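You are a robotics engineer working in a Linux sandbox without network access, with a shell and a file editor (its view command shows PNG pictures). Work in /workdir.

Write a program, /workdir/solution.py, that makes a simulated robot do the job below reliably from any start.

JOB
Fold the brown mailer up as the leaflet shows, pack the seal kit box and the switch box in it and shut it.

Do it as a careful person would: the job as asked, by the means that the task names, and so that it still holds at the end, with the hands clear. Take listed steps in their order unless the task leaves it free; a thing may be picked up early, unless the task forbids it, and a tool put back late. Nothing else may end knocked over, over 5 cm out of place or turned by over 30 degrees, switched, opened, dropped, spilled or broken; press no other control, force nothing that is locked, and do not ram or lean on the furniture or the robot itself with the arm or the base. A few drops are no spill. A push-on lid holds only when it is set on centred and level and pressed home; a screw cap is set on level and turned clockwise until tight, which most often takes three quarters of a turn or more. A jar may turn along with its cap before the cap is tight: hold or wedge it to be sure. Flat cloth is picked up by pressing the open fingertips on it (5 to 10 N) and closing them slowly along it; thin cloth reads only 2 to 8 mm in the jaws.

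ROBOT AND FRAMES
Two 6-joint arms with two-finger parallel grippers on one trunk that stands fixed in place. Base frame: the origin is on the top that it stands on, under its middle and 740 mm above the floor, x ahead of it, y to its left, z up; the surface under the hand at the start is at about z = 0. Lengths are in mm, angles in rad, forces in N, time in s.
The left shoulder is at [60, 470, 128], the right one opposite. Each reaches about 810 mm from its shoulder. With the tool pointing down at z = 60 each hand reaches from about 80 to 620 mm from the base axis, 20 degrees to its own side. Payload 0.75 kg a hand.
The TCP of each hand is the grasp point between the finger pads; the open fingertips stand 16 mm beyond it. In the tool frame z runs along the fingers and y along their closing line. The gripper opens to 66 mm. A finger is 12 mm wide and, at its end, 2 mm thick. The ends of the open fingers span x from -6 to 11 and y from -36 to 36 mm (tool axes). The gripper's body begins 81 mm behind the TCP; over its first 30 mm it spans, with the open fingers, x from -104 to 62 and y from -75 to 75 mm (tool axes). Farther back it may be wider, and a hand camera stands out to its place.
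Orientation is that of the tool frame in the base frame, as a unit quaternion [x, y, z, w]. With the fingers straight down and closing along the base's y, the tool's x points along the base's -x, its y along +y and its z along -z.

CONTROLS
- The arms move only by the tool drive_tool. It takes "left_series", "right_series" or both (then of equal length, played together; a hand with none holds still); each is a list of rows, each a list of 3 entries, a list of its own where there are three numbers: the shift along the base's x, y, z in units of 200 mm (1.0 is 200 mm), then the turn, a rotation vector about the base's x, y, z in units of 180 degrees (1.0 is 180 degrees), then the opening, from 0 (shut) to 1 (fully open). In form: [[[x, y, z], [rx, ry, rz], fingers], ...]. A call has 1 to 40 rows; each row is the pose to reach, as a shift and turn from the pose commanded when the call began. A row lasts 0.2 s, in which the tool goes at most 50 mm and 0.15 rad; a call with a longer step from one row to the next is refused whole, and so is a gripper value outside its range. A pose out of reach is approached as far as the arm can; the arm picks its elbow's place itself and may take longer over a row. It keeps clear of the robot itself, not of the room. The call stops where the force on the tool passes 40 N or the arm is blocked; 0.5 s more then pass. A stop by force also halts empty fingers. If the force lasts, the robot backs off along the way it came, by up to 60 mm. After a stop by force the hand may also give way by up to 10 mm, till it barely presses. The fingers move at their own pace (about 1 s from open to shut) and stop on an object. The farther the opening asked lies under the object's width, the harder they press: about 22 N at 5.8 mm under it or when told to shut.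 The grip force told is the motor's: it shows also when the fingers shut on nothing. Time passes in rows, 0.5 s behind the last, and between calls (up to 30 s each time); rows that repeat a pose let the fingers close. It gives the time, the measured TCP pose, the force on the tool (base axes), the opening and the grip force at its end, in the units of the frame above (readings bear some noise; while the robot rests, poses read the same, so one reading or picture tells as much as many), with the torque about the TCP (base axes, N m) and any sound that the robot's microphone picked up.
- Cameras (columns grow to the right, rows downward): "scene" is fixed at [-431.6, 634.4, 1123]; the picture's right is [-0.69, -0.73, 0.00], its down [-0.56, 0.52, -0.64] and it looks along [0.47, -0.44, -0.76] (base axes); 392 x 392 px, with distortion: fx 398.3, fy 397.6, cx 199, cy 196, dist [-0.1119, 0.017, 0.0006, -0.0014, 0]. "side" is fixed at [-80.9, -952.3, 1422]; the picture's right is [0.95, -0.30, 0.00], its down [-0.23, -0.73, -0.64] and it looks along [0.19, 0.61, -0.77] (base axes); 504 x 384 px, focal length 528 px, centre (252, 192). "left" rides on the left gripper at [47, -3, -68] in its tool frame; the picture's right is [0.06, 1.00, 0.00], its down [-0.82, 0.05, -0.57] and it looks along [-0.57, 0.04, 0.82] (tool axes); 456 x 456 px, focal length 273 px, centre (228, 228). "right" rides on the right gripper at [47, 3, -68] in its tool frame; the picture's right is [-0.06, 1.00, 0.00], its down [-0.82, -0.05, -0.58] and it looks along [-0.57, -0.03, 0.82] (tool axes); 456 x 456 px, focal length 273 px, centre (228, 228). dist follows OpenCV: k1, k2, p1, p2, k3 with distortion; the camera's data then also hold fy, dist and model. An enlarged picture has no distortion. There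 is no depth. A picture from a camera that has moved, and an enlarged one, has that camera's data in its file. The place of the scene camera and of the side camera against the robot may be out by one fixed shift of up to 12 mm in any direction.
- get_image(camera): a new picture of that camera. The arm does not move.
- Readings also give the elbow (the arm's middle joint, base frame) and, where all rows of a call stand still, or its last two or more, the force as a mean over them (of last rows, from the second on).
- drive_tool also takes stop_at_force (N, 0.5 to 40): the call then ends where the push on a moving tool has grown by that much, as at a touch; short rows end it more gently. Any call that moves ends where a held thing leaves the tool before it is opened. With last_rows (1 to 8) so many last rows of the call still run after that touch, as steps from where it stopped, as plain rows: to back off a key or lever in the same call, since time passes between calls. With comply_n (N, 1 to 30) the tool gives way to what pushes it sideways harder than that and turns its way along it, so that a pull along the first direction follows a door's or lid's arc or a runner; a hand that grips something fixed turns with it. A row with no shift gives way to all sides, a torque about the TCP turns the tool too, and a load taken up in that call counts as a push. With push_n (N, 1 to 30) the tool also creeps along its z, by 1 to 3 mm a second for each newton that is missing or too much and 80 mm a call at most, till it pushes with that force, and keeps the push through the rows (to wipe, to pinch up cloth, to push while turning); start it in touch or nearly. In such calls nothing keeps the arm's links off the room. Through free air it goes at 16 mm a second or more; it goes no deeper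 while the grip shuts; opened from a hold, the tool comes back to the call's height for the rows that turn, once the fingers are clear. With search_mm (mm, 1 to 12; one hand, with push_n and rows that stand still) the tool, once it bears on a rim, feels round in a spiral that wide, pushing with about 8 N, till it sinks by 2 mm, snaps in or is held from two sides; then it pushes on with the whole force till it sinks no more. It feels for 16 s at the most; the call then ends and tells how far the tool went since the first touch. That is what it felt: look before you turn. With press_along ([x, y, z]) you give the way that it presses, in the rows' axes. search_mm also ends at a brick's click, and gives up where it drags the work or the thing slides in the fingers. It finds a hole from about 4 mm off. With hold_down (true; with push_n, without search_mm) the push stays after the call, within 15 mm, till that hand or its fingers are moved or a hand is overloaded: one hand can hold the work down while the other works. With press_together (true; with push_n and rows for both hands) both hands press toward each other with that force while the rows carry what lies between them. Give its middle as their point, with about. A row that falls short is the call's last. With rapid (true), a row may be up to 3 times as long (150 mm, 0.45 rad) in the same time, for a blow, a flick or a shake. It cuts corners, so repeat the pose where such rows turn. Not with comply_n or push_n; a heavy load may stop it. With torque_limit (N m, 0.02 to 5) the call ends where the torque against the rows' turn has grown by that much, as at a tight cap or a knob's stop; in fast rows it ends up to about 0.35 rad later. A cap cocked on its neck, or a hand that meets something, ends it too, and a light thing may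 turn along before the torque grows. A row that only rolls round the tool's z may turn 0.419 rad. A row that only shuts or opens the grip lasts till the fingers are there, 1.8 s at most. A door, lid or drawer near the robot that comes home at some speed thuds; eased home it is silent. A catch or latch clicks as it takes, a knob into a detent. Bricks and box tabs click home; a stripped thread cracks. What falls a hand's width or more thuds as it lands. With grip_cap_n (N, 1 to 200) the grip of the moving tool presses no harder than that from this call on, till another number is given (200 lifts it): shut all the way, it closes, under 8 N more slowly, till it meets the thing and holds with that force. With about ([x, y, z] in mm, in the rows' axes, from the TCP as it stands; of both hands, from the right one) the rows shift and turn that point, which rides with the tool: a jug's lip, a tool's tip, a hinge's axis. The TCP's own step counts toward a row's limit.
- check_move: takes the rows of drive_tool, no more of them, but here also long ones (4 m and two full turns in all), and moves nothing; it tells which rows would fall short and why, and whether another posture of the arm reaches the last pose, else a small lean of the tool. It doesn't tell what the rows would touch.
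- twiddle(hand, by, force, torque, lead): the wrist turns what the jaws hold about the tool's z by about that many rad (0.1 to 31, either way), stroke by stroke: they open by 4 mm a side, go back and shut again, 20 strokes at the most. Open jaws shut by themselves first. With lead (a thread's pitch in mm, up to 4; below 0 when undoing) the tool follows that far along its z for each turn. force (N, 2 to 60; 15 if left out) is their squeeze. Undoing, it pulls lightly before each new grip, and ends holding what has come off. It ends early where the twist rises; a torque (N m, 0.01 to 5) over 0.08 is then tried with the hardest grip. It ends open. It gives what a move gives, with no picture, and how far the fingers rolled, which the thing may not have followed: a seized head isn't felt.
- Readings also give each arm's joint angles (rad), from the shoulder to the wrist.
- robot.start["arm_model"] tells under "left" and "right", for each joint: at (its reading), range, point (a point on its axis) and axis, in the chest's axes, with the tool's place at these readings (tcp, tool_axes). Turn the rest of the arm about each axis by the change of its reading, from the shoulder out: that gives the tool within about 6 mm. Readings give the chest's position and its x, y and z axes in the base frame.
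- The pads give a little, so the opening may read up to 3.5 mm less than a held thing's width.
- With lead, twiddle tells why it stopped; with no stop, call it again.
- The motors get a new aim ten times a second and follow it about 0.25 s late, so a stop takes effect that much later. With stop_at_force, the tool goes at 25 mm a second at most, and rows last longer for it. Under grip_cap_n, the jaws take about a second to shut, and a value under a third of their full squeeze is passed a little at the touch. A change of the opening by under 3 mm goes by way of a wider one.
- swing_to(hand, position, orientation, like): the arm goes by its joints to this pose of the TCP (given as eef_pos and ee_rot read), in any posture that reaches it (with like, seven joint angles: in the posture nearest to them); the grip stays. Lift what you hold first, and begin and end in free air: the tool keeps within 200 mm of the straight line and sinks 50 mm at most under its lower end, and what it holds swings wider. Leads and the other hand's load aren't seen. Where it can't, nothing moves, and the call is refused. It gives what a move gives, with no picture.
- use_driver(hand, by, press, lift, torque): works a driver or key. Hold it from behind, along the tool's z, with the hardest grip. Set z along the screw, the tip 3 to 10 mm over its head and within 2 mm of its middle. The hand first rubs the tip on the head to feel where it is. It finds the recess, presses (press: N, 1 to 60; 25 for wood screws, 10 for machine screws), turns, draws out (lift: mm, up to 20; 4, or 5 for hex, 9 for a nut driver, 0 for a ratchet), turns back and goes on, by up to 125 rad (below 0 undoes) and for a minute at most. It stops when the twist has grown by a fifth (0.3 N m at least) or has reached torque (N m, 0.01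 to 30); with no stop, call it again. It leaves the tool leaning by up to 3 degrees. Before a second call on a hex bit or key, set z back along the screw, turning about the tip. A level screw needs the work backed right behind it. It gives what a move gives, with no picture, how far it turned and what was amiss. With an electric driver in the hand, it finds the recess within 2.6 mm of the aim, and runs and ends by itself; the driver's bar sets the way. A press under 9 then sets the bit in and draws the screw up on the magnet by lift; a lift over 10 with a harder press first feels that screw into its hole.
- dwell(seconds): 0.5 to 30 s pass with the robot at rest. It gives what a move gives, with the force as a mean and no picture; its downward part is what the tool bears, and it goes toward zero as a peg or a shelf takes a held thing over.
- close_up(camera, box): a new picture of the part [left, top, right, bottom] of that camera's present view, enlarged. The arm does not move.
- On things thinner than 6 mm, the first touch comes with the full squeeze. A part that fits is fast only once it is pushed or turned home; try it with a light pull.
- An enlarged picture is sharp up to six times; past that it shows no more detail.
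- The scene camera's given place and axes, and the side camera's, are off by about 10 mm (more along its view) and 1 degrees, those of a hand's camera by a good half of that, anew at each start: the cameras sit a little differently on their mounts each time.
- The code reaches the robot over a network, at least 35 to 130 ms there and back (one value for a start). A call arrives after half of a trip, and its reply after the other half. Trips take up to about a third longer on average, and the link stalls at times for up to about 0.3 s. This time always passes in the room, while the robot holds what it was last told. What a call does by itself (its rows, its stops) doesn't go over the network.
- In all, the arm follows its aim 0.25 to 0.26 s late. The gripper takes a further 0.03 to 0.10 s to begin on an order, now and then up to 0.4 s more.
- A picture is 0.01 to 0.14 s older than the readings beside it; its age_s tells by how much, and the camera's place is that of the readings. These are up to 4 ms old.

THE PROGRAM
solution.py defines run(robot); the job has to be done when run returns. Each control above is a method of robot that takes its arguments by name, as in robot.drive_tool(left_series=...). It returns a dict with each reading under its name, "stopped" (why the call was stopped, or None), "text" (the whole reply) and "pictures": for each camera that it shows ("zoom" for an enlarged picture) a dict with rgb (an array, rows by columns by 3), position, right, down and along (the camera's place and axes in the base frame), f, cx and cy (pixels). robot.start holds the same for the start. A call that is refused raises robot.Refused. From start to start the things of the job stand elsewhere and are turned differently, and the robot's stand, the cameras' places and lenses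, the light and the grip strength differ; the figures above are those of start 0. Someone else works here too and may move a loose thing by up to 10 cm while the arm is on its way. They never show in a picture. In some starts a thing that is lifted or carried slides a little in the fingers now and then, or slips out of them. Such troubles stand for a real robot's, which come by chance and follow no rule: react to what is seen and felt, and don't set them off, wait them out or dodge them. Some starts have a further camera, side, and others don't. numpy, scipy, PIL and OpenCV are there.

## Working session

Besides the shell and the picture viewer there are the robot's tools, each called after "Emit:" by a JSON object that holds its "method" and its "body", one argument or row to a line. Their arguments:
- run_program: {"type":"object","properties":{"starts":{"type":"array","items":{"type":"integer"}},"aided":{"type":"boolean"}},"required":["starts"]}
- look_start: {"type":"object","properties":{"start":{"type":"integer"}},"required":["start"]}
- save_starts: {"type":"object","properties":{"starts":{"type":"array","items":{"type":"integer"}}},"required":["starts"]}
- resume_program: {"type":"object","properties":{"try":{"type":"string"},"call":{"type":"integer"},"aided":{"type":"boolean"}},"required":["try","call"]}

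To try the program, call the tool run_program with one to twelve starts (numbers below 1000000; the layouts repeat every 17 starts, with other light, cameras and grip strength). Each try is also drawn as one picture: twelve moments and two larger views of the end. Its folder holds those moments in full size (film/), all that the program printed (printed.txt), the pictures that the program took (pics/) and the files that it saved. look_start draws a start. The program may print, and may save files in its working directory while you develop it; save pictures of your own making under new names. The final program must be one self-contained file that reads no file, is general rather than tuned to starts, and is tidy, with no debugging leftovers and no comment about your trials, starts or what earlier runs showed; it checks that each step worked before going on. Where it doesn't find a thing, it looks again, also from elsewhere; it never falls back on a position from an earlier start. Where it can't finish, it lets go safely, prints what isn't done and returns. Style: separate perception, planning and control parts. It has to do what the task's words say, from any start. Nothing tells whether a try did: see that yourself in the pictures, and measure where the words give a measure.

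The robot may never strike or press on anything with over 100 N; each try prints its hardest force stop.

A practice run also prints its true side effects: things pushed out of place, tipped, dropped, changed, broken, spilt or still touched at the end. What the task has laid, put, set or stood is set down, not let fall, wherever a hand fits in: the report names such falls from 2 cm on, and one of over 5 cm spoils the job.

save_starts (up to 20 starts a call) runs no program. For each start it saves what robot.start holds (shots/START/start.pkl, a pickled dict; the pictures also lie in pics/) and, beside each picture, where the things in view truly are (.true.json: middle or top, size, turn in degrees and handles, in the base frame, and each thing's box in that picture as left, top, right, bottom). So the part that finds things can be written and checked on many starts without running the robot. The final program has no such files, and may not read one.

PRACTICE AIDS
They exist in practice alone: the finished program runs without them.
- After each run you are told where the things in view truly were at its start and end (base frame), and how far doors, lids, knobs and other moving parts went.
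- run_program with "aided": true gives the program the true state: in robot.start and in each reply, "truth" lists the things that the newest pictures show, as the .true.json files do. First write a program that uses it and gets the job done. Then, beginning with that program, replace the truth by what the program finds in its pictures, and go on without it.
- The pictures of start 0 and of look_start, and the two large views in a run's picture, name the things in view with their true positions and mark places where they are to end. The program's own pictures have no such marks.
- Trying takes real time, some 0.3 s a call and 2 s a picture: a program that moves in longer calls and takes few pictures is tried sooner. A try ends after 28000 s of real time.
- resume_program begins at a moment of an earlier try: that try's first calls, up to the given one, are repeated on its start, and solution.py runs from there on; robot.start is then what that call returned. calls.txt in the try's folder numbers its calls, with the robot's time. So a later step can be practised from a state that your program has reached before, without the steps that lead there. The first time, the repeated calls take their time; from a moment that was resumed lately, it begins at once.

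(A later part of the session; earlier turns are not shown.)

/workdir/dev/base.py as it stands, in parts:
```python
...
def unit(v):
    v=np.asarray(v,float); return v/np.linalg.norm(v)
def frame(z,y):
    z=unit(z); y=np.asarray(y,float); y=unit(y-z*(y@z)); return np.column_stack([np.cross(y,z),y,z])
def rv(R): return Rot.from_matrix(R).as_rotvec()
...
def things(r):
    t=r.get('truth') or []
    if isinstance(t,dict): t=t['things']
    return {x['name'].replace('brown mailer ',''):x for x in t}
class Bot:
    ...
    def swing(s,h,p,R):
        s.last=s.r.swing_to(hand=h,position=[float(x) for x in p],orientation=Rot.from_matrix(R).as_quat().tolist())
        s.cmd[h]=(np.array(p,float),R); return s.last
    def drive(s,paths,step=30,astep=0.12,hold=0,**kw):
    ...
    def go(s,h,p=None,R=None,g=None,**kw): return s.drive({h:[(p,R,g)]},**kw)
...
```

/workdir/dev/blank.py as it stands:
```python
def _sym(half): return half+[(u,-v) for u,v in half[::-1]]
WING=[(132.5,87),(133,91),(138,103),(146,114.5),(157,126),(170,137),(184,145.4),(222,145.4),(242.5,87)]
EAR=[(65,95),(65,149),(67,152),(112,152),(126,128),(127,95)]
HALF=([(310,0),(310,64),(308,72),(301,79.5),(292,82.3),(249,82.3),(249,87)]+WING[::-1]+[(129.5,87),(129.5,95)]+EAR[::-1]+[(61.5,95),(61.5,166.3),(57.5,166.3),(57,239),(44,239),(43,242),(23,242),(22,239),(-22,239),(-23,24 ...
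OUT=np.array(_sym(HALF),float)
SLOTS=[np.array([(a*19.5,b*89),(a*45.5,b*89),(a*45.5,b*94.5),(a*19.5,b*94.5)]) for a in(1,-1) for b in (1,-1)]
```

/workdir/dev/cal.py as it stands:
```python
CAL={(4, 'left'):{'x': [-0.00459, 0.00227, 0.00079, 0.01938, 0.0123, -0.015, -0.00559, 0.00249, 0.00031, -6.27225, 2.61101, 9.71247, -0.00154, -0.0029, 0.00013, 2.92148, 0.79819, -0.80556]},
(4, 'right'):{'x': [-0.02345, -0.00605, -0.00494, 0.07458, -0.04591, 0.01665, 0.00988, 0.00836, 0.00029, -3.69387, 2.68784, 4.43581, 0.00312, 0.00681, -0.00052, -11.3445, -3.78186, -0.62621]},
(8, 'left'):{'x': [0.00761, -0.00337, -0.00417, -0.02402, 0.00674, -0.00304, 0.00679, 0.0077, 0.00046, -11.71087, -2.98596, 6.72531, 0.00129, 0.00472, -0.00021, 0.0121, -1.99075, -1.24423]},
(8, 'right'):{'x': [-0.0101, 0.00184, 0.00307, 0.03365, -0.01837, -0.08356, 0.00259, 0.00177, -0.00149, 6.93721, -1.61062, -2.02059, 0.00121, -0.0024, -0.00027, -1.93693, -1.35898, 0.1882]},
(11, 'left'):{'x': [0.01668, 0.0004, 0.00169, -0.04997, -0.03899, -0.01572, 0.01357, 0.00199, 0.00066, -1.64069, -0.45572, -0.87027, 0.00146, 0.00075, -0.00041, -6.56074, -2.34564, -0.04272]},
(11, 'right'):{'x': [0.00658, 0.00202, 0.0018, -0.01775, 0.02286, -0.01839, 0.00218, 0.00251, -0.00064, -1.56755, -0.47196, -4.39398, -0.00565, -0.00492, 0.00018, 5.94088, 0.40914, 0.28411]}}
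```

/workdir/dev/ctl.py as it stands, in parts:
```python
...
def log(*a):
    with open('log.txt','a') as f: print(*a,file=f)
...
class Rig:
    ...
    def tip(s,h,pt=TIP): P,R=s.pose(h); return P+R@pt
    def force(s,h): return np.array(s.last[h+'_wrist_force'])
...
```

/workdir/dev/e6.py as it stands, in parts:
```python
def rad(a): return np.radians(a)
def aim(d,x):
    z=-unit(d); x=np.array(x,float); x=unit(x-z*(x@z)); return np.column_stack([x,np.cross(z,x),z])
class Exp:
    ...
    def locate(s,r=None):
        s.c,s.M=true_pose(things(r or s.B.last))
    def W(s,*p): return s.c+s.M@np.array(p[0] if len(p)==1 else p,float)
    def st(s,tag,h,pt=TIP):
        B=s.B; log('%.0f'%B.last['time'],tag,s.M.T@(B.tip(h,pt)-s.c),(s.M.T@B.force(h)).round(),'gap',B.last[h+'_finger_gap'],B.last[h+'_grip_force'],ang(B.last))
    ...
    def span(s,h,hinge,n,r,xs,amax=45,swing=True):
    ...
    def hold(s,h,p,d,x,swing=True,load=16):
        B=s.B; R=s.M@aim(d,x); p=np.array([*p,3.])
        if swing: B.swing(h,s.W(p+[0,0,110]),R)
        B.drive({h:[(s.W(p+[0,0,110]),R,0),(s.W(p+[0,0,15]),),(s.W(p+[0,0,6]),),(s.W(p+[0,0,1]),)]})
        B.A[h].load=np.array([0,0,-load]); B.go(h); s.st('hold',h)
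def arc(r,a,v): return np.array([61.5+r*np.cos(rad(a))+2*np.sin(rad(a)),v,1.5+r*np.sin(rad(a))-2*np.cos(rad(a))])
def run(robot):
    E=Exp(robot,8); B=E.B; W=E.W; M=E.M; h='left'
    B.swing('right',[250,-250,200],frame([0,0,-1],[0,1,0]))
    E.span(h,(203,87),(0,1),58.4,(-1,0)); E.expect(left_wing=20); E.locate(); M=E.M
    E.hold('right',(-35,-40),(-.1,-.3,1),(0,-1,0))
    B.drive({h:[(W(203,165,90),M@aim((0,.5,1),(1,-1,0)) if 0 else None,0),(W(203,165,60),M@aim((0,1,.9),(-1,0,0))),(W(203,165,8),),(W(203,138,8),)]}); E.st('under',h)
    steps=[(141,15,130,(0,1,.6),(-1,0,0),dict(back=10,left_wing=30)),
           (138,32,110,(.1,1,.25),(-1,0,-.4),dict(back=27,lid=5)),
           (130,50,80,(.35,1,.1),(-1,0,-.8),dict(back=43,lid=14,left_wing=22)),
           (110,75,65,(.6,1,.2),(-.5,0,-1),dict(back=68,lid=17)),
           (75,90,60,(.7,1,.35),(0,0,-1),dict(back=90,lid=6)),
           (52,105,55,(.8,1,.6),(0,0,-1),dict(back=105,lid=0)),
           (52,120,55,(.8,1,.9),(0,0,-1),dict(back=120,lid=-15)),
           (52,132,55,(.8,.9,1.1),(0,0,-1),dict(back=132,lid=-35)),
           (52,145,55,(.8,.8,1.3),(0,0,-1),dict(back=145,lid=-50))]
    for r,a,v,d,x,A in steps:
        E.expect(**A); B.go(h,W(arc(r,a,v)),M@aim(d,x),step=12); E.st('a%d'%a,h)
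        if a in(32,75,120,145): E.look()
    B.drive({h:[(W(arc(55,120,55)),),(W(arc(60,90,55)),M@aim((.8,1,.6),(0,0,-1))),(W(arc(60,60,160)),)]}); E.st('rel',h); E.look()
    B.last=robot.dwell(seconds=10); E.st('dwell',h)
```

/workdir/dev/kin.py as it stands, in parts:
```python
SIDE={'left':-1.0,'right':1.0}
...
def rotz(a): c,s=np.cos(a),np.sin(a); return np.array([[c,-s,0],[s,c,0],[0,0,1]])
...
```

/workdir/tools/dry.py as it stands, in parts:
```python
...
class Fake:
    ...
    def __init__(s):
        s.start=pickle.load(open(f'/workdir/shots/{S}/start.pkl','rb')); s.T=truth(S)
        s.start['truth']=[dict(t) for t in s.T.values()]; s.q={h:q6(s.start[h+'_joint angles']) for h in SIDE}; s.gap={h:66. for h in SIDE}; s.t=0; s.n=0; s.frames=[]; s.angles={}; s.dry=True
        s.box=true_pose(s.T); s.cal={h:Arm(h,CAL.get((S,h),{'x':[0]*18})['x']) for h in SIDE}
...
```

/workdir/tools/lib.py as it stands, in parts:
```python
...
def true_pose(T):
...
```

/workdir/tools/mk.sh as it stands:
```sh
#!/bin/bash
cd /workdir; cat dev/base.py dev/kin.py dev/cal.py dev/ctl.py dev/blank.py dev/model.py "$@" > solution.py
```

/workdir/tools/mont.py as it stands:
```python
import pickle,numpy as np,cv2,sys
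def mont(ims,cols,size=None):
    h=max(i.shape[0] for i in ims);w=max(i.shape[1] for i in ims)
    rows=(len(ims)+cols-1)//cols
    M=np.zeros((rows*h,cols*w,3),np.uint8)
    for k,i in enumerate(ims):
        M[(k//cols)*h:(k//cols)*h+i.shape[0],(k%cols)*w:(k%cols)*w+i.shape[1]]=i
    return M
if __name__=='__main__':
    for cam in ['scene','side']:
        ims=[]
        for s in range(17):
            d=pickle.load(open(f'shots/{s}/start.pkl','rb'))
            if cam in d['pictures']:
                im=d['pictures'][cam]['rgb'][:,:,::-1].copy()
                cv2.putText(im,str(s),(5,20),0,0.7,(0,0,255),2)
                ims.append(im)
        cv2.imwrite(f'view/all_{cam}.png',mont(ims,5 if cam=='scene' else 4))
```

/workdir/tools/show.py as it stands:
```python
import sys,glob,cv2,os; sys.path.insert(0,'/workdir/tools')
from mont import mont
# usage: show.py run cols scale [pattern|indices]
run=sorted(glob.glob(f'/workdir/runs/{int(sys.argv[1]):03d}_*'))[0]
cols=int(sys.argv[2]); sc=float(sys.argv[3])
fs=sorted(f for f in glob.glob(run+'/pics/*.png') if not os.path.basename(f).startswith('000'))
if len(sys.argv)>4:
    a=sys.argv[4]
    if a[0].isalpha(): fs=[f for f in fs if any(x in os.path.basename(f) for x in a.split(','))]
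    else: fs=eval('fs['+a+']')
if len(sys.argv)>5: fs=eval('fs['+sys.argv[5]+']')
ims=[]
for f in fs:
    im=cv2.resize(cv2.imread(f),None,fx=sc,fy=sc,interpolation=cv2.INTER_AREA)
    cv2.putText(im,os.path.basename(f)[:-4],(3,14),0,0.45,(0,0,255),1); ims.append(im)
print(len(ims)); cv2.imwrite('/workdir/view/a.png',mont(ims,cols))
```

```bash
cd /workdir; python - <<'EOF'
s=open('dev/e6.py').read()
s=s.replace("""    E.span(h,(203,87)""","""    E.hold('right',(30,-50),(0,-.1,1),(-1,0,0),load=10)
    p=B.tip('right'); B.go('right',p+[0,-65,0],step=10); E.st('drag','right'); B.A['right'].load=np.zeros(3); B.go('right',p+[0,-65,100]); B.go('right',p+[60,-250,150])
    if getattr(robot,'dry',0):
        for t in robot.start['truth']:
            if 'centre' in t and 'leaflet' not in t['name']: t['centre'][1]-=65
        robot.box=true_pose(things(robot.start))
    E.locate()
    E.span(h,(203,87)""")
s=s.replace("E.hold('right',(-35,-40),(-.1,-.3,1),(0,-1,0))","E.hold('right',(-35,-70),(-.3,-.4,1),(1,0,0))")
s=s.replace("(W(203,165,90),M@aim((0,.5,1),(1,-1,0)) if 0 else None,0)","(W(203,165,90),None,0)")
open('dev/e6.py','w').write(s)
EOF
tools/mk.sh dev/e6.py; python tools/dry.py 8 19,25,28,29
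```

```text
1 swing  r q=[ 0.9 -0.2  1.8 -0.   1.5  0.9] marg 0.68 |q4| 1.52 step 0.00 
2 swing  r q=[1.3 0.5 1.2 0.  1.3 1.3] marg 0.77 |q4| 1.35 step 0.00 hands:7(r.d405)
3 drive8  r q=[1.3 0.6 1.4 0.  1.  1.3] marg 0.65 |q4| 1.05 step 0.06 hands:21(r.d405)
4 drive1  r q=[1.3 0.6 1.4 0.  1.1 1.3] marg 0.64 |q4| 1.05 step 0.01 
5 drive7  r q=[1.3 0.4 1.8 0.  0.9 1.2] marg 0.64 |q4| 0.90 step 0.07 
6 drive5  r q=[1.3 0.2 1.6 0.  1.2 1.2] marg 0.87 |q4| 0.90 step 0.06 
7 drive11  r q=[ 0.9 -0.3  2.   0.   1.3  0.8] marg 0.91 |q4| 1.18 step 0.08 
8 swing  l q=[0.9 0.2 1.7 0.1 1.2 1. ] marg 1.02 |q4| 1.18 step 0.00 
9 drive7  l q=[0.9 0.4 1.8 0.1 0.9 1. ] marg 0.86 |q4| 0.93 step 0.06 
10 drive3  l q=[0.9 0.4 1.8 0.1 0.9 1. ] marg 0.85 |q4| 0.93 step 0.03 
11 drive1  l q=[0.9 0.4 1.8 0.  1.  1. ] marg 0.83 |q4| 0.94 step 0.02 
12 drive2  l q=[0.9 0.4 1.8 0.  1.  1. ] marg 0.83 |q4| 0.95 step 0.00 
13 drive3  l q=[ 1.   0.5  1.5 -0.1  1.3  1.1] marg 0.70 |q4| 0.95 step 0.11 
14 drive6  l q=[ 1.   0.9  0.9 -0.3  2.   1.1] marg 0.23 |q4| 1.28 step 0.12 leaflet:32(l.d405)
15 drive1  l q=[ 1.   0.8  0.9 -0.3  2.   1.1] marg 0.20 |q4| 1.97 step 0.06 
16 drive11  l q=[0.9 0.2 1.6 0.  1.2 1. ] marg 0.12 |q4| 1.24 step 0.13 
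17 swing  r q=[ 1.6 -0.1  2.1 -0.4  0.8 -1.4] marg 1.04 |q4| 0.77 step 0.00 
18 drive8  r q=[ 1.6  0.2  2.2 -0.6  0.4 -1. ] marg 0.89 |q4| 0.42 step 0.07 
19 drive1  r q=[ 1.6  0.2  2.2 -0.6  0.4 -1. ] marg 0.88 |q4| 0.42 step 0.02 
20 drive17  l q=[ 0.5  0.2  2.4  1.7  0.6 -0.8] marg 0.67 |q4| 0.61 step 0.25 
21 drive3  l q=[ 0.5  0.2  2.4  1.9  0.8 -1. ] marg 0.68 |q4| 0.61 step 0.09 
22 drive5  l q=[ 0.5  0.3  2.4  2.   1.1 -1.5] marg 0.66 |q4| 0.80 step 0.12 left wing:0(l.finger)
23 drive5  l q=[ 0.6  0.4  2.3  1.9  1.3 -1.8] marg 0.69 |q4| 1.14 step 0.06 left wing:0(l.finger)
24 drive6  l q=[ 0.7  0.3  2.2  1.7  1.3 -2.1] marg 0.82 |q4| 1.27 step 0.06 lid:9(l.finger) left wing:3(l.finger)
25 drive5  l q=[ 0.8  0.3  2.3  1.7  1.2 -2.6] marg 0.50 |q4| 1.18 step 0.09 back:5(l.finger) lid:9(l.finger) left wing:7(l.finger) left back ear:7(l.finger)
26 drive3  l q=[ 0.8  0.3  2.2  1.6  1.  -2.4] marg 0.50 |q4| 1.04 step 0.05 back:11(l.finger)
27 drive2  l q=[ 0.9  0.2  2.2  1.4  0.9 -2.2] marg 0.61 |q4| 0.87 step 0.11 
28 drive2  l q=[ 1.   0.2  2.1  1.2  0.8 -2.1] marg 0.81 |q4| 0.81 step 0.10 tuck:7(l.d405)
29 drive2  l q=[ 1.   0.2  2.1  1.   0.8 -1.9] marg 0.97 |q4| 0.78 step 0.09 lid:10(l.d405) tuck:0(l.d405)
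30 drive13  l q=[ 0.5  0.2  2.4  1.3  1.2 -2.6] marg 0.48 |q4| 0.78 step 0.14 
```

View /workdir/view/a.png

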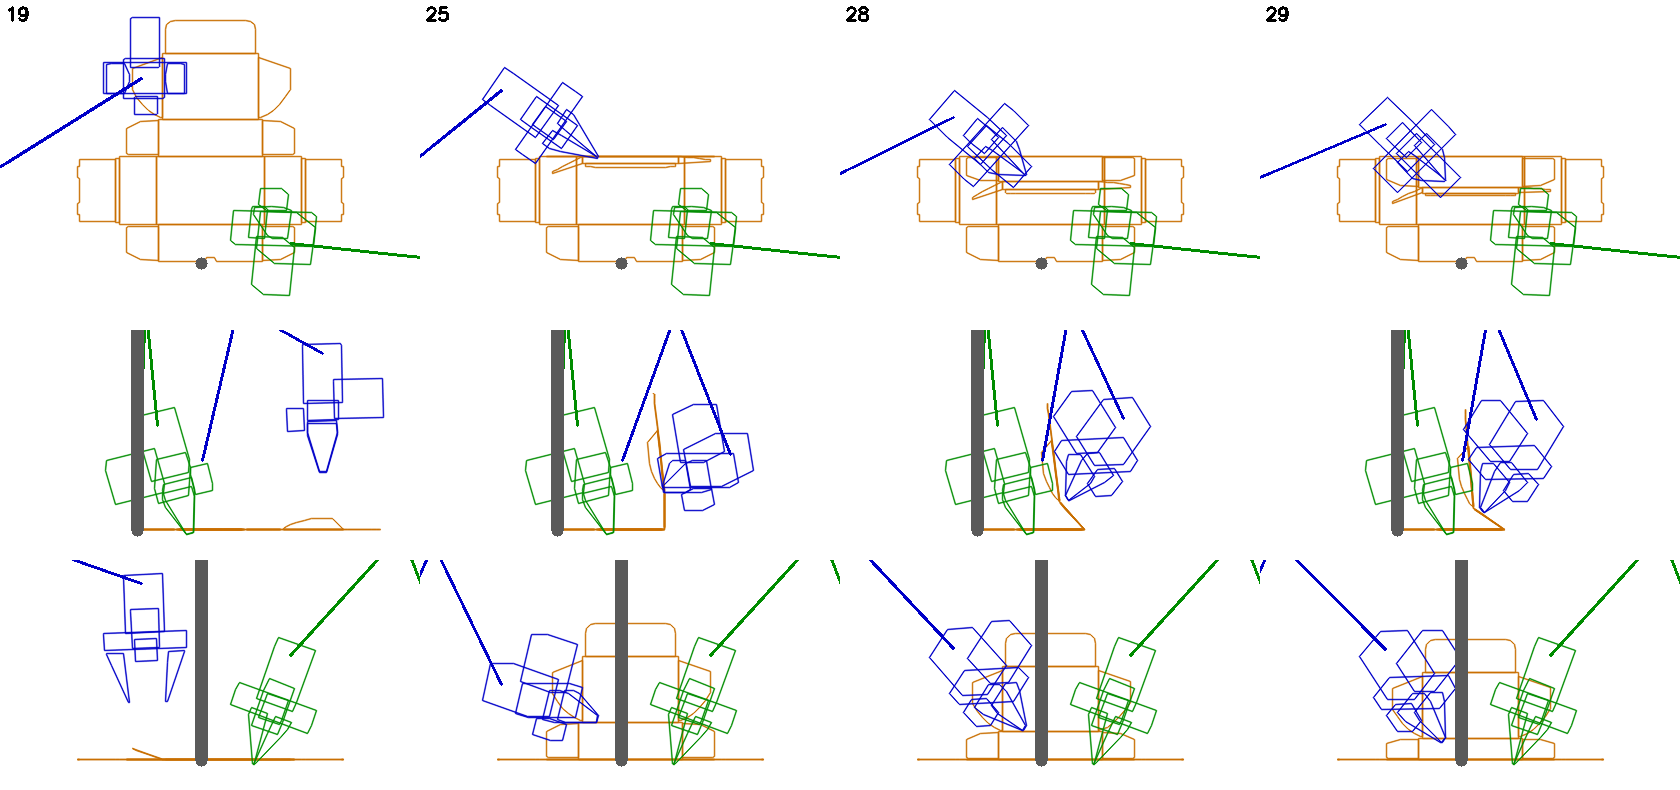

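```bash
cd /workdir; python - <<'EOF'
s=open('dev/e6.py').read()
s=s.replace("E.hold('right',(-35,-70),(-.3,-.4,1),(1,0,0))","E.hold('right',(-48,-65),(-.35,-.3,1),(1,0,0))")
s=s.replace("(52,120,55,(.8,1,.9)","(52,120,55,(1,1,.8)").replace("(52,132,55,(.8,.9,1.1)","(52,132,55,(1.1,1,1)").replace("(52,145,55,(.8,.8,1.3)","(52,145,55,(1.2,1,1.1)")
s=s.replace("    B.swing('right',[250,-250,200]","    B.swing('left',[280,280,220],frame([0,0,-1],[0,1,0]))\n    B.swing('right',[250,-250,200]")
open('dev/e6.py','w').write(s)
EOF
tools/mk.sh dev/e6.py; python tools/dry.py 8 | tail -14
```

```text
18 swing  r q=[ 1.7  0.   2.  -0.4  0.9 -1.3] marg 1.15 |q4| 0.91 step 0.00 mast:14(r.rail)
19 drive8  r q=[ 1.7  0.2  2.1 -0.6  0.6 -1. ] marg 0.97 |q4| 0.59 step 0.06 mast:18(r.rail)
20 drive1  r q=[ 1.7  0.2  2.1 -0.6  0.6 -1. ] marg 0.96 |q4| 0.59 step 0.03 mast:22(r.rail)
21 drive17  l q=[ 0.5  0.2  2.4  1.7  0.6 -0.8] marg 0.67 |q4| 0.61 step 0.25 
22 drive3  l q=[ 0.5  0.2  2.4  1.9  0.8 -1. ] marg 0.68 |q4| 0.61 step 0.09 
23 drive5  l q=[ 0.5  0.3  2.4  2.   1.1 -1.5] marg 0.66 |q4| 0.80 step 0.12 left wing:0(l.finger)
24 drive5  l q=[ 0.6  0.4  2.3  1.9  1.3 -1.8] marg 0.69 |q4| 1.14 step 0.06 left wing:0(l.finger)
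25 drive6  l q=[ 0.7  0.3  2.2  1.7  1.3 -2.1] marg 0.82 |q4| 1.27 step 0.06 lid:9(l.finger) left wing:3(l.finger)
26 drive5  l q=[ 0.8  0.3  2.3  1.7  1.2 -2.6] marg 0.50 |q4| 1.18 step 0.09 back:5(l.finger) lid:9(l.finger) left wing:7(l.finger) left back ear:7(l.finger)
27 drive3  l q=[ 0.8  0.3  2.2  1.6  1.  -2.4] marg 0.50 |q4| 1.04 step 0.05 back:11(l.finger)
28 drive2  l q=[ 0.9  0.3  2.1  1.4  1.  -2.4] marg 0.61 |q4| 1.04 step 0.07 
29 drive1  l q=[ 0.9  0.3  2.1  1.3  1.  -2.3] marg 0.70 |q4| 0.99 step 0.09 
30 drive1  l q=[ 0.9  0.3  2.1  1.3  1.  -2.3] marg 0.76 |q4| 0.99 step 0.06 
31 drive11  l q=[ 0.5  0.2  2.4  1.3  1.2 -2.6] marg 0.48 |q4| 0.99 step 0.10 
```

Emit:
{"method": "run_program", "body": {
  "starts": [8],
  "aided": true
}}

```text
start 8: the program crashed; ended at 30 s after 17 calls; force stops 0; side effects: none; picture: runs/013_start8/film.png
truly, at the start (base frame, mm): brown mailer middle [133.0, 65.0, 2.0], turned -83.0 degrees; seal kit box middle [520.0, -277.0, 10.0], turned 65.0 degrees; brown mailer inside top [137.0, 65.0, 3.0], turned -83.0 degrees; switch box middle [172.0, -226.0, 11.0], turned 140.0 degrees; brown mailer lid middle [321.0, 88.0, 2.0], turned to 0.0 degrees (shut 90.0, open 0.0); brown mailer tuck flap middle [410.0, 99.0, 2.0], turned to -0.0 degrees (shut 90.0, open 0.0); brown mailer right lid wing middle [335.0, -24.0, 2.0], turned to 0.0 degrees (shut 90.0, open 0.0); mailer leaflet middle [556.0, 91.0, 133.0], turned -102.0 degrees; brown mailer back wall middle [228.0, 76.0, 2.0], turned to -0.0 degrees (shut 90.0, open 0.0); brown mailer left lid wing middle [308.0, 199.0, 2.0], turned to 0.0 degrees (shut 90.0, open 0.0); brown mailer right back ear middle [241.0, -46.0, 2.0], turned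 to 0.0 degrees (shut 90.0, open 0.0); brown mailer left back ear middle [211.0, 198.0, 2.0], turned to 0.0 degrees (shut 90.0, open 0.0); stapler arm middle [581.0, -475.0, 41.0], turned to -0.0 degrees (shut 0.0, open 9.0); brown mailer right outer wall middle [149.0, -67.0, 2.0], turned to 0.0 degrees (shut 90.0, open 0.0); brown mailer right wall top middle [153.0, -104.0, 2.0], turned to 0.0 degrees (shut 90.0, open 0.0); brown mailer left outer wall middle [117.0, 196.0, 2.0], turned to 0.0 degrees (shut 90.0, open 0.0)
truly, at the end (base frame, mm): brown mailer middle [128.0, 41.0, 2.0], turned -82.0 degrees; seal kit box middle [520.0, -277.0, 10.0], turned 65.0 degrees; brown mailer inside top [132.0, 41.0, 3.0], turned -82.0 degrees; switch box middle [175.0, -240.0, 11.0], turned 145.0 degrees; brown mailer left lid wing middle [301.0, 178.0, 4.0], turned to 6.1 degrees (shut 90.0, open 0.0); brown mailer left back ear middle [205.0, 175.0, 2.0], turned to 0.1 degrees (shut 90.0, open 0.0); brown mailer lid middle [316.0, 66.0, 2.0], turned to 0.0 degrees (shut 90.0, open 0.0); brown mailer tuck flap middle [405.0, 79.0, 2.0], turned to 0.2 degrees (shut 90.0, open 0.0); brown mailer back wall middle [223.0, 54.0, 2.0], turned to -0.0 degrees (shut 90.0, open 0.0); brown mailer right inner wall middle [156.0, -164.0, 2.0], turned to 0.0 degrees (shut 90.0, open 0.0); brown mailer right wall top middle [151.0, -128.0, 2.0], turned to 0.1 degrees (shut 90.0, open 0.0); brown mailer left outer wall middle [110.0, 172.0, 2.0], turned to 0.0 degrees (shut 90.0, open 0.0); brown mailer left wall top middle [105.0, 209.0, 2.0], turned to -0.0 degrees (shut 90.0, open 0.0); brown mailer right outer wall middle [146.0, -91.0, 2.0], turned to -0.0 degrees (shut 90.0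, open 0.0); brown mailer right back ear middle [238.0, -68.0, 2.0], turned to 0.0 degrees (shut 90.0, open 0.0); brown mailer left inner wall middle [100.0, 245.0, 2.0], turned to -0.0 degrees (shut 90.0, open 0.0)
truly, parts that move: brown mailer lid turns from 90 (shut) to 0 (open) degrees: 0 at the start, 0 to 0 on the way, 0 at the end; brown mailer tuck flap turns from 90 (shut) to 0 (open) degrees: -0 at the start, -0 to 0.2 on the way, 0.2 at the end; brown mailer right lid wing turns from 90 (shut) to 0 (open) degrees: 0 at the start, 0 to 0.1 on the way, 0.1 at the end; brown mailer back wall turns from 90 (shut) to 0 (open) degrees: -0 at the start, -0 to -0 on the way, -0 at the end; brown mailer left lid wing turns from 90 (shut) to 0 (open) degrees: 0 at the start, 0 to 16.3 on the way, 6.1 at the end; brown mailer right back ear turns from 90 (shut) to 0 (open) degrees: 0 at the start, 0 to 0 on the way, 0 at the end; brown mailer left back ear turns from 90 (shut) to 0 (open) degrees: 0 at the start, 0 to 0.1 on the way, 0.1 at the end; stapler arm turns from 0 (shut) to 9 (open) degrees: -0 at the start, -0 to -0 on the way, -0 at the end
Traceback (most recent call last):
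  File "solution.py", line 296, in run
    E.span(h,(203,87),(0,1),58.4,(-1,0)); E.expect(left_wing=20); E.locate(); M=E.M
                                          ~~~~~~~~^^^^^^^^^^^^^^
  File "solution.py", line 258, in expect
    if getattr(s.r,'dry',0): s.r.angles.update({k.replace('_',' '):v for k,v in A.items()})
                             ^^^^^^^^^^^^^^^^^
AttributeError: 'function' object has no attribute 'update'
```

```bash
cd /workdir; cat runs/013*/log.txt; python tools/show.py 13 4 0.8
```

```text
9 hold [ 28.  -51.7   2.3] [0. 1. 8.] gap 0.0 25.1 M[133, 64, 2] -83 t0 
11 drag [  19.  -116.9    2.1] [2. 5. 1.] gap 0.0 24.5 M[129, 42, 2] -81 t0 row=0.3
19 hover [202.6  82.8   4.6] [ 0. -1.  2.] gap 65.9 0.0 M[129, 42, 2] -81 t0 row=0.3
20 in [203.7  78.2   5. ] [-2.  5. -1.] gap 65.9 0.1 M[129, 42, 2] -82 t0 row=0.3
21 load [202.6  79.9   2.3] [-0.  2.  8.] gap 65.9 0.1 M[129, 42, 2] -82 t0 
22 grip [202.3  79.6   2.3] [-1.  1.  8.] gap 64.4 4.9 M[129, 42, 2] -82 t0 
23 a15 [202.2  79.3   2.9] [-4.  8.  8.] gap 63.0 5.4 M[129, 42, 2] -82 t0 llw=16
25 amax [202.4  77.5   2. ] [-1.  5.  5.] gap 59.0 0.0 M[128, 41, 2] -82 t0 llw=6.1
27 open [202.8  78.5  10.5] [ 0.  1. -2.] gap 66.1 0.0 M[128, 41, 2] -82 t0 llw=6.1
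30 up [203.6  81.9  90.6] [ 4. -4.  2.] gap 66.1 0.0 M[128, 41, 2] -82 t0 llw=6.1
0Traceback (most recent call last):
  File "/workdir/tools/show.py", line 16, in <module>
    print(len(ims)); cv2.imwrite('/workdir/view/a.png',mont(ims,cols))
                                                       ~~~~^^^^^^^^^^
  File "/workdir/tools/mont.py", line 3, in mont
    h=max(i.shape[0] for i in ims);w=max(i.shape[1] for i in ims)
ValueError: max() iterable argument is empty
```

```bash
cd /workdir; python - <<'EOF'
s=open('dev/e6.py').read()
s=s.replace("getattr(s.r,'dry',0)","s.r.start.get('dry')").replace("getattr(robot,'dry',0)","robot.start.get('dry')")
head,tail=s.split("def run(robot):")
open('dev/exp.py','w').write(head); open('dev/e6.py','w').write("def run(robot):"+tail)
s=open('tools/dry.py').read().replace("s.dry=True","s.start['dry']=True"); open('tools/dry.py','w').write(s)
EOF
sed -i 's#dev/model.py#dev/model.py dev/exp.py#' tools/mk.sh
cat > dev/e7.py <<'EOF'
def run(robot):
    E=Exp(robot,8); B=E.B; h='left'
    B.swing('right',[250,-250,200],frame([0,0,-1],[0,1,0]))
    for tag,g,load,step,kw,d in [('closed20',0,20,10,{},(0,40,0)),('closed20 slow',0,20,3,{},(0,-40,0)),('push8',0,6,8,dict(push_n=8),(0,40,0)),('push4',0,4,8,dict(push_n=4),(0,-40,0)),('open16',1,16,10,{},(-30,0,0)),('open fast',1,16,30,{},(0,60,0))]:
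        E.locate(); c0=E.c.copy(); R=E.M@aim((0,0,1),(-1,0,0)); A=B.A[h]
        if tag=='closed20': B.swing(h,E.W(20,30,100),R)
        B.drive({h:[(E.W(20,30,40),R,g),(E.W(20,30,12),),(E.W(20,30,4),)]}); A.load=np.array([0,0,-load]); B.go(h,hold=2); E.st('== '+tag,h); p=B.tip(h); p[2]=4
        B.go(h,p+d,step=step,**kw); E.st('drag',h); E.locate(); log('   finger',B.tip(h)-p,'blank',E.c-c0,'wanted',d)
        A.load=np.zeros(3); B.go(h,B.tip(h)+[0,0,40]); E.st('up',h)
EOF
tools/mk.sh dev/e7.py; python tools/dry.py 8 | tail -4
```

```text
23 drive5  l q=[1.3 0.3 1.9 0.  0.9 1.5] marg 0.94 |q4| 0.92 step 0.06 
24 drive3  l q=[1.3 0.3 1.9 0.  0.9 1.5] marg 0.93 |q4| 0.92 step 0.01 
25 drive3  l q=[1.3 0.1 2.2 0.  0.8 1.4] marg 0.92 |q4| 0.84 step 0.09 
26 drive3  l q=[ 1.3 -0.   2.1  0.   1.   1.4] marg 0.92 |q4| 0.84 step 0.06 
```

Emit:
{"method": "run_program", "body": {
  "starts": [8],
  "aided": true
}}

```text
start 8: the program ran to its end; ended at 38 s after 26 calls; force stops 0; side effects: none; picture: runs/014_start8/film.png
truly, at the start (base frame, mm): brown mailer middle [133.0, 65.0, 2.0], turned -83.0 degrees; seal kit box middle [520.0, -277.0, 10.0], turned 65.0 degrees; brown mailer inside top [137.0, 65.0, 3.0], turned -83.0 degrees; switch box middle [172.0, -226.0, 11.0], turned 140.0 degrees; brown mailer lid middle [321.0, 88.0, 2.0], turned to 0.0 degrees (shut 90.0, open 0.0); brown mailer tuck flap middle [410.0, 99.0, 2.0], turned to -0.0 degrees (shut 90.0, open 0.0); brown mailer right lid wing middle [335.0, -24.0, 2.0], turned to 0.0 degrees (shut 90.0, open 0.0); mailer leaflet middle [556.0, 91.0, 133.0], turned -102.0 degrees; brown mailer back wall middle [228.0, 76.0, 2.0], turned to -0.0 degrees (shut 90.0,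 open 0.0); brown mailer left lid wing middle [308.0, 199.0, 2.0], turned to 0.0 degrees (shut 90.0, open 0.0); brown mailer right back ear middle [241.0, -46.0, 2.0], turned to 0.0 degrees (shut 90.0, open 0.0); brown mailer left back ear middle [211.0, 198.0, 2.0], turned to 0.0 degrees (shut 90.0, open 0.0); stapler arm middle [581.0, -475.0, 41.0], turned to -0.0 degrees (shut 0.0, open 9.0); brown mailer right outer wall middle [149.0, -67.0, 2.0], turned to 0.0 degrees (shut 90.0, open 0.0); brown mailer right wall top middle [153.0, -104.0, 2.0], turned to 0.0 degrees (shut 90.0, open 0.0); brown mailer left outer wall middle [117.0, 196.0, 2.0], turned to 0.0 degrees (shut 90.0, open 0.0)
truly, at the end (base frame, mm): brown mailer middle [112.0, 110.0, 2.0], turned -85.0 degrees; seal kit box middle [520.0, -277.0, 10.0], turned 65.0 degrees; brown mailer inside top [116.0, 111.0, 3.0], turned -85.0 degrees; switch box middle [172.0, -227.0, 11.0], turned 140.0 degrees; brown mailer left outer wall middle [100.0, 242.0, 2.0], turned to 0.0 degrees (shut 90.0, open 0.0); brown mailer back wall middle [208.0, 119.0, 2.0], turned to 0.0 degrees (shut 90.0, open 0.0); brown mailer left back ear middle [195.0, 241.0, 2.0], turned to 0.0 degrees (shut 90.0, open 0.0); brown mailer left wall top middle [97.0, 280.0, 2.0], turned to 0.0 degrees (shut 90.0, open 0.0); brown mailer front wall middle [18.0, 102.0, 2.0], turned to 0.1 degrees (shut 90.0, open 0.0); brown mailer left front ear middle [8.0, 224.0, 2.0], turned to 0.0 degrees (shut 90.0, open 0.0); brown mailer left inner wall middle [94.0, 316.0, 2.0], turned to 0.0 degrees (shut 90.0, open 0.0); brown mailer lid middle [301.0, 127.0, 2.0], turned to -0.0 degrees (shut 90.0, open 0.0); brown mailer left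 lid wing middle [291.0, 239.0, 2.0], turned to 0.1 degrees (shut 90.0, open 0.0); brown mailer right outer wall middle [124.0, -22.0, 2.0], turned to 0.0 degrees (shut 90.0, open 0.0); brown mailer right back ear middle [217.0, -3.0, 2.0], turned to 0.3 degrees (shut 90.0, open 0.0); brown mailer right front ear middle [30.0, -20.0, 2.0], turned to 0.1 degrees (shut 90.0, open 0.0)
truly, parts that move: brown mailer lid turns from 90 (shut) to 0 (open) degrees: 0 at the start, 0 to 0 on the way, -0 at the end; brown mailer tuck flap turns from 90 (shut) to 0 (open) degrees: -0 at the start, -0 to -0 on the way, -0 at the end; brown mailer right lid wing turns from 90 (shut) to 0 (open) degrees: 0 at the start, 0 to 0 on the way, 0 at the end; brown mailer back wall turns from 90 (shut) to 0 (open) degrees: -0 at the start, -0 to -0 on the way, 0 at the end; brown mailer left lid wing turns from 90 (shut) to 0 (open) degrees: 0 at the start, 0 to 0.1 on the way, 0.1 at the end; brown mailer right back ear turns from 90 (shut) to 0 (open) degrees: 0 at the start, 0 to 0.3 on the way, 0.3 at the end; brown mailer left back ear turns from 90 (shut) to 0 (open) degrees: 0 at the start, 0 to 0 on the way, 0 at the end; stapler arm turns from 0 (shut) to 9 (open) degrees: -0 at the start, -0 to -0 on the way, -0 at the end
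```

```bash
cd /workdir; cat runs/014*/log.txt
```

```text
6 == closed20 [18.8 31.4  2.9] [ 1. -2. 17.] gap 0.2 25.0 M[133, 65, 2] -83 t0 
8 drag [23.1 71.3  2.8] [-0. -7.  2.] gap 0.2 24.8 M[132, 89, 2] -84 t0 
   finger [-0.6 40.1 -1.2] blank [-0.8 24.1  0. ] wanted (0, 40, 0)
9 up [20.3 48.9 43.6] [-2.  0. -4.] gap 0.2 25.4 M[132, 89, 2] -84 t0 
12 == closed20 slow [20.  31.2  2.5] [ 2. -1. 20.] gap 0.2 24.8 M[132, 89, 2] -84 t0 
15 drag [16.2 -3.7  2.6] [-1. 11. 16.] gap 0.2 24.8 M[133, 56, 2] -83 t0 
   finger [ -0.4 -35.1  -1.4] blank [  0.6 -33.3   0. ] wanted (0, -40, 0)
16 up [19.5 28.7 43.8] [-1.  2. -3.] gap 0.2 25.0 M[133, 56, 2] -83 t0 
18 == push8 [20.1 30.1  2.9] [ 0. -2. 14.] gap 0.2 25.1 M[133, 56, 2] -83 t0 
21 drag [23.1 62.6  2.2] [-1. -9.  8.] gap 0.2 24.6 M[133, 78, 2] -84 t0 
   finger [-1.1 32.6 -1.8] blank [-0.  22.3  0. ] wanted (0, 40, 0)
22 up [17.1 39.1 32.8] [ 1.  0. -4.] gap 0.2 25.1 M[132, 80, 2] -84 t0 
24 == push4 [17.3 29.3  2.4] [-2.  9. 33.] gap 0.2 25.3 M[132, 80, 2] -84 t0 
26 drag [12.  -9.9  2.9] [-0.  7.  5.] gap 0.2 25.6 M[133, 75, 2] -84 t0 
   finger [ -1.1 -39.5  -1.1] blank [ 0.8 -4.7  0. ] wanted (0, -40, 0)
27 up [ 8.1 -3.4 42.5] [ 1.  1. -2.] gap 0.2 24.5 M[133, 75, 2] -84 t0 
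30 == open16 [19.4 30.8  2.7] [-0. -1. 20.] gap 65.5 0.0 M[133, 75, 2] -84 t0 
32 drag [-5.3 34.5  3. ] [ 4. -4.  9.] gap 66.1 0.1 M[115, 75, 1] -83 t0 
   finger [-24.9   1.   -1. ] blank [-17.6  -0.2   0. ] wanted (-30, 0, 0)
33 up [13.2 33.3 42.4] [-0.  0. -3.] gap 66.1 0.0 M[115, 75, 2] -83 t0 
35 == open fast [21.6 31.7  2.5] [ 1. -3. 21.] gap 66.1 0.1 M[115, 75, 2] -83 t0 
37 drag [28.1 89.3  3.4] [-1. -6.  5.] gap 65.8 0.1 M[112, 110, 2] -85 t0 rbe=0.3
   finger [-0.6 58.  -0.6] blank [-2.4 34.7  0. ] wanted (0, 60, 0)
38 up [24.3 55.9 42.8] [-0.  0. -3.] gap 66.0 0.0 M[112, 110, 2] -85 t0 rbe=0.3
```

```bash
cd /workdir; cat > dev/e7.py <<'EOF'
def run(robot):
    E=Exp(robot,8); B=E.B; h='left'
    B.swing('right',[250,-250,200],frame([0,0,-1],[0,1,0]))
    first=True
    for tag,load,step,mu,d in [('a',20,4,0,(0,40,0)),('b',20,10,.4,(0,-40,0)),('c',20,10,.4,(0,40,0)),('d',12,4,.4,(0,-40,0))]:
        E.locate(); c0=E.c.copy(); R=E.M@aim((0,0,1),(-1,0,0)); A=B.A[h]; d=np.array(d,float)
        if first: B.swing(h,E.W(20,30,100),R); first=False
        B.drive({h:[(E.W(20,30,40),R,0),(E.W(20,30,12),),(E.W(20,30,4),)]}); A.load=np.array([0,0,-load]); B.go(h,hold=2); E.st('== '+tag,h); p=B.tip(h); p[2]=4
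        A.load=A.load+unit(d)*mu*load
        for k in (.5,1):
            B.go(h,p+d*k,step=step); E.st('drag',h); E.locate(); log('   finger',B.tip(h)-p,'blank',E.c-c0,'wanted',d*k)
        A.load=np.zeros(3); B.go(h,B.tip(h)+[0,0,40]); E.st('up',h)
    B.go(h,E.W(20,135,60))
    for k,(d,rot) in enumerate([((0,0,0),-15),((0,-30,0),10)]):
        E.locate(); c0=E.c.copy(); M0=E.M.copy(); Rs={h:aim((0,-.15*SIDE[h],1),(-1,0,0)) for h in SIDE}; ps={h:E.W(20,-135*SIDE[h],0) for h in SIDE}
        if k==0: B.swing('right',ps['right']+[0,0,60],Rs['right'])
        B.drive({h:[(ps[h]+[0,0,60],Rs[h],0),(ps[h]+[0,0,12],),(ps[h]+[0,0,4],)] for h in SIDE})
        for h in SIDE: B.A[h].load=np.array([0,0,-18.])
        B.drive({h:[(None,)] for h in SIDE},hold=1)
        way={h:[(c0+np.array(d)*t+rotz(rad(rot*t))@(ps[h]-c0)+[0,0,4],) for t in (.33,.67,1)] for h in SIDE}
        for h in SIDE: B.A[h].load+=unit(way[h][0][0]-ps[h]-[0,0,4])*.4*18
        B.drive(way,step=4); E.locate(); log('two: blank',E.c-c0,np.degrees(rv(E.M@M0.T)),'wanted',d,rot,[B.force(h) for h in SIDE])
        for h in SIDE: B.A[h].load=np.zeros(3)
        B.drive({h:[(B.tip(h)+[0,0,50],)] for h in SIDE})
EOF
tools/mk.sh dev/e7.py; python tools/dry.py 8 | tail -9
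```

```text
24 swing  r q=[1.3 0.2 1.8 0.  1.  1.3] marg 1.01 |q4| 0.97 step 0.00 
25 drive6  l q=[ 1.2 -0.1  2.4  0.1  0.6  1.2] marg 0.66 |q4| 0.63 step 0.10 r q=[1.3 0.3 1.9 0.  0.8 1.3] marg 0.91 |q4| 0.81 step 0.05 
26 drive2  l q=[ 1.2 -0.1  2.5  0.1  0.6  1.2] marg 0.65 |q4| 0.63 step 0.02 r q=[1.3 0.3 1.9 0.  0.8 1.3] marg 0.90 |q4| 0.81 step 0.02 
27 drive10  l q=[ 1.1 -0.   2.4  0.1  0.7  1.1] marg 0.65 |q4| 0.63 step 0.03 r q=[1.4 0.3 2.  0.  0.8 1.4] marg 0.90 |q4| 0.79 step 0.04 
28 drive3  l q=[ 1.1 -0.2  2.3  0.1  0.8  1. ] marg 0.74 |q4| 0.65 step 0.08 r q=[ 1.4  0.1  1.9 -0.   1.   1.5] marg 0.97 |q4| 0.79 step 0.06 
29 drive7  l q=[ 1.2 -0.1  2.4  0.1  0.6  1.2] marg 0.66 |q4| 0.63 step 0.07 r q=[1.3 0.3 1.9 0.  0.8 1.3] marg 0.91 |q4| 0.81 step 0.06 
30 drive2  l q=[ 1.2 -0.1  2.5  0.1  0.6  1.2] marg 0.65 |q4| 0.63 step 0.02 r q=[1.3 0.3 1.9 0.  0.8 1.3] marg 0.90 |q4| 0.81 step 0.02 
31 drive12  l q=[1.4 0.  2.3 0.1 0.6 1.3] marg 0.65 |q4| 0.63 step 0.03 r q=[1.2 0.3 2.  0.  0.8 1.2] marg 0.90 |q4| 0.80 step 0.04 
32 drive3  l q=[ 1.4 -0.1  2.3  0.   0.8  1.4] marg 0.76 |q4| 0.64 step 0.08 r q=[1.2 0.1 1.9 0.  1.  1.2] marg 0.97 |q4| 0.80 step 0.06 
```

Emit:
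{"method": "run_program", "body": {
  "starts": [8],
  "aided": true
}}

```text
start 8: the program ran to its end; ended at 47 s after 32 calls; force stops 0; side effects: none; picture: runs/015_start8/film.png
truly, at the start (base frame, mm): brown mailer middle [133.0, 65.0, 2.0], turned -83.0 degrees; seal kit box middle [520.0, -277.0, 10.0], turned 65.0 degrees; brown mailer inside top [137.0, 65.0, 3.0], turned -83.0 degrees; switch box middle [172.0, -226.0, 11.0], turned 140.0 degrees; brown mailer lid middle [321.0, 88.0, 2.0], turned to 0.0 degrees (shut 90.0, open 0.0); brown mailer tuck flap middle [410.0, 99.0, 2.0], turned to -0.0 degrees (shut 90.0, open 0.0); brown mailer right lid wing middle [335.0, -24.0, 2.0], turned to 0.0 degrees (shut 90.0, open 0.0); mailer leaflet middle [556.0, 91.0, 133.0], turned -102.0 degrees; brown mailer back wall middle [228.0, 76.0, 2.0], turned to -0.0 degrees (shut 90.0, open 0.0); brown mailer left lid wing middle [308.0, 199.0, 2.0], turned to 0.0 degrees (shut 90.0, open 0.0); brown mailer right back ear middle [241.0, -46.0, 2.0], turned to 0.0 degrees (shut 90.0, open 0.0); brown mailer left back ear middle [211.0, 198.0, 2.0], turned to 0.0 degrees (shut 90.0, open 0.0); stapler arm middle [581.0, -475.0, 41.0], turned to -0.0 degrees (shut 0.0, open 9.0); brown mailer right outer wall middle [149.0, -67.0, 2.0], turned to 0.0 degrees (shut 90.0, open 0.0); brown mailer right wall top middle [153.0, -104.0, 2.0], turned to 0.0 degrees (shut 90.0, open 0.0); brown mailer left outer wall middle [117.0, 196.0, 2.0], turned to 0.0 degrees (shut 90.0, open 0.0)
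truly, at the end (base frame, mm): brown mailer middle [131.0, 34.0, 2.0], turned -87.0 degrees; seal kit box middle [520.0, -277.0, 10.0], turned 65.0 degrees; brown mailer inside top [135.0, 34.0, 3.0], turned -87.0 degrees; switch box middle [192.0, -253.0, 11.0], turned 124.0 degrees; brown mailer left outer wall middle [124.0, 166.0, 2.0], turned to -0.0 degrees (shut 90.0, open 0.0); brown mailer left wall top middle [122.0, 204.0, 2.0], turned to 0.4 degrees (shut 90.0, open 0.0); brown mailer right outer wall middle [138.0, -98.0, 2.0], turned to -0.0 degrees (shut 90.0, open 0.0); brown mailer right wall top middle [140.0, -136.0, 2.0], turned to 0.3 degrees (shut 90.0, open 0.0); brown mailer right back ear middle [231.0, -83.0, 2.0], turned to 0.2 degrees (shut 90.0, open 0.0); brown mailer left inner wall middle [120.0, 240.0, 2.0], turned to -0.0 degrees (shut 90.0, open 0.0); brown mailer right inner wall middle [142.0, -172.0, 2.0], turned to 0.2 degrees (shut 90.0, open 0.0); brown mailer left back ear middle [219.0, 161.0, 2.0], turned to 0.1 degrees (shut 90.0, open 0.0); brown mailer left front ear middle [30.0, 151.0, 2.0], turned to 0.1 degrees (shut 90.0, open 0.0); brown mailer right front ear middle [43.0, -93.0, 2.0], turned to 0.0 degrees (shut 90.0, open 0.0); brown mailer back wall middle [227.0, 39.0, 2.0], turned to -0.0 degrees (shut 90.0, open 0.0); brown mailer right lid wing middle [327.0, -68.0, 2.0], turned to 0.1 degrees (shut 90.0, open 0.0)
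truly, parts that move: brown mailer lid turns from 90 (shut) to 0 (open) degrees: 0 at the start, 0 to 0 on the way, -0 at the end; brown mailer tuck flap turns from 90 (shut) to 0 (open) degrees: -0 at the start, -0 to -0 on the way, -0 at the end; brown mailer right lid wing turns from 90 (shut) to 0 (open) degrees: 0 at the start, 0 to 0.1 on the way, 0.1 at the end; brown mailer back wall turns from 90 (shut) to 0 (open) degrees: -0 at the start, -0 to -0 on the way, -0 at the end; brown mailer left lid wing turns from 90 (shut) to 0 (open) degrees: 0 at the start, 0 to 0.1 on the way, 0.1 at the end; brown mailer right back ear turns from 90 (shut) to 0 (open) degrees: 0 at the start, 0 to 0.2 on the way, 0.2 at the end; brown mailer left back ear turns from 90 (shut) to 0 (open) degrees: 0 at the start, 0 to 0.1 on the way, 0.1 at the end; stapler arm turns from 0 (shut) to 9 (open) degrees: -0 at the start, -0 to -0 on the way, -0 at the end
```

```bash
cd /workdir; cat runs/015*/log.txt
```

```text
6 == a [18.5 31.3  2.4] [ 1. -2. 18.] gap 0.2 25.0 M[133, 65, 2] -83 t0 
8 drag [20.1 51.7  3. ] [ 0. -5.  4.] gap 0.2 24.7 M[132, 78, 2] -84 t0 
   finger [-0.9 20.4 -1. ] blank [-0.9 13.3  0. ] wanted [ 0. 20.  0.]
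10 drag [21.9 58.1  3. ] [-0. -6.  3.] gap 0.2 24.3 M[133, 89, 2] -84 t0 
   finger [-0.2 40.1 -1. ] blank [-0.2 24.6  0. ] wanted [ 0. 40.  0.]
11 up [19.8 46.3 43.1] [ 0.  1. -4.] gap 0.2 25.2 M[133, 89, 2] -84 t0 
14 == b [17.8 30.6  2.6] [-1. -2. 19.] gap 0.2 24.5 M[133, 89, 2] -84 t0 
14 drag [13.6  9.5  2.1] [ 1. 11. 13.] gap 0.2 24.8 M[131, 71, 2] -83 t0 
   finger [ -2.  -21.4  -1.9] blank [ -1.5 -18.5   0. ] wanted [  0. -20.   0.]
16 drag [14.6  7.1  3.1] [-0. 10. 11.] gap 0.2 24.7 M[131, 53, 2] -83 t0 
   finger [ -2.3 -42.   -0.9] blank [ -1.7 -35.9   0. ] wanted [  0. -40.   0.]
17 up [16.2 23.6 44. ] [ 1.  0. -2.] gap 0.2 24.5 M[131, 53, 2] -82 t0 
19 == c [20.4 31.9  2.9] [ 1. -1. 18.] gap 0.2 25.5 M[131, 53, 2] -82 t0 
20 drag [25.2 56.8  2.8] [-0. -7.  6.] gap 0.2 24.9 M[132, 72, 2] -83 t0 
   finger [ 1.6 25.3 -1.2] blank [ 0.8 19.5  0. ] wanted [ 0. 20.  0.]
22 drag [22.7 58.5  2.9] [-0. -8.  5.] gap 0.2 25.1 M[131, 88, 2] -84 t0 
   finger [ 0.7 45.9 -1.1] blank [ 0.3 35.2  0. ] wanted [ 0. 40.  0.]
22 up [21.  42.4 44.5] [-1.  1. -3.] gap 0.2 25.6 M[131, 89, 2] -84 t0 
25 == d [19.1 29.9  2.8] [-0. -3. 16.] gap 0.2 24.9 M[131, 89, 2] -84 t0 
27 drag [15.7  8.7  2.6] [0. 8. 6.] gap 0.2 25.2 M[131, 78, 2] -84 t0 
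   finger [ -1.2 -21.4  -1.4] blank [  0.4 -11.3   0. ] wanted [  0. -20.   0.]
29 drag [13.5  0.1  2.7] [-0.  6.  2.] gap 0.2 24.9 M[131, 64, 2] -83 t0 
   finger [ -2.1 -41.4  -1.3] blank [ -0.  -24.9   0. ] wanted [  0. -40.   0.]
30 up [14.3 13.1 40.9] [ 1.  1. -3.] gap 0.2 25.3 M[131, 64, 2] -83 t0 
two: blank [ 2.1 -0.6  0. ] [  0.   0. -13.] wanted (0, 0, 0) -15 [array([-6.6,  4.6, 11.2]), array([3.4, 4.3, 5.1])]
two: blank [ -1.9 -28.8   0. ] [0.  0.  9.3] wanted (0, -30, 0) 10 [array([1.9, 4.4, 5.4]), array([-1. ,  6.6,  5.1])]
```

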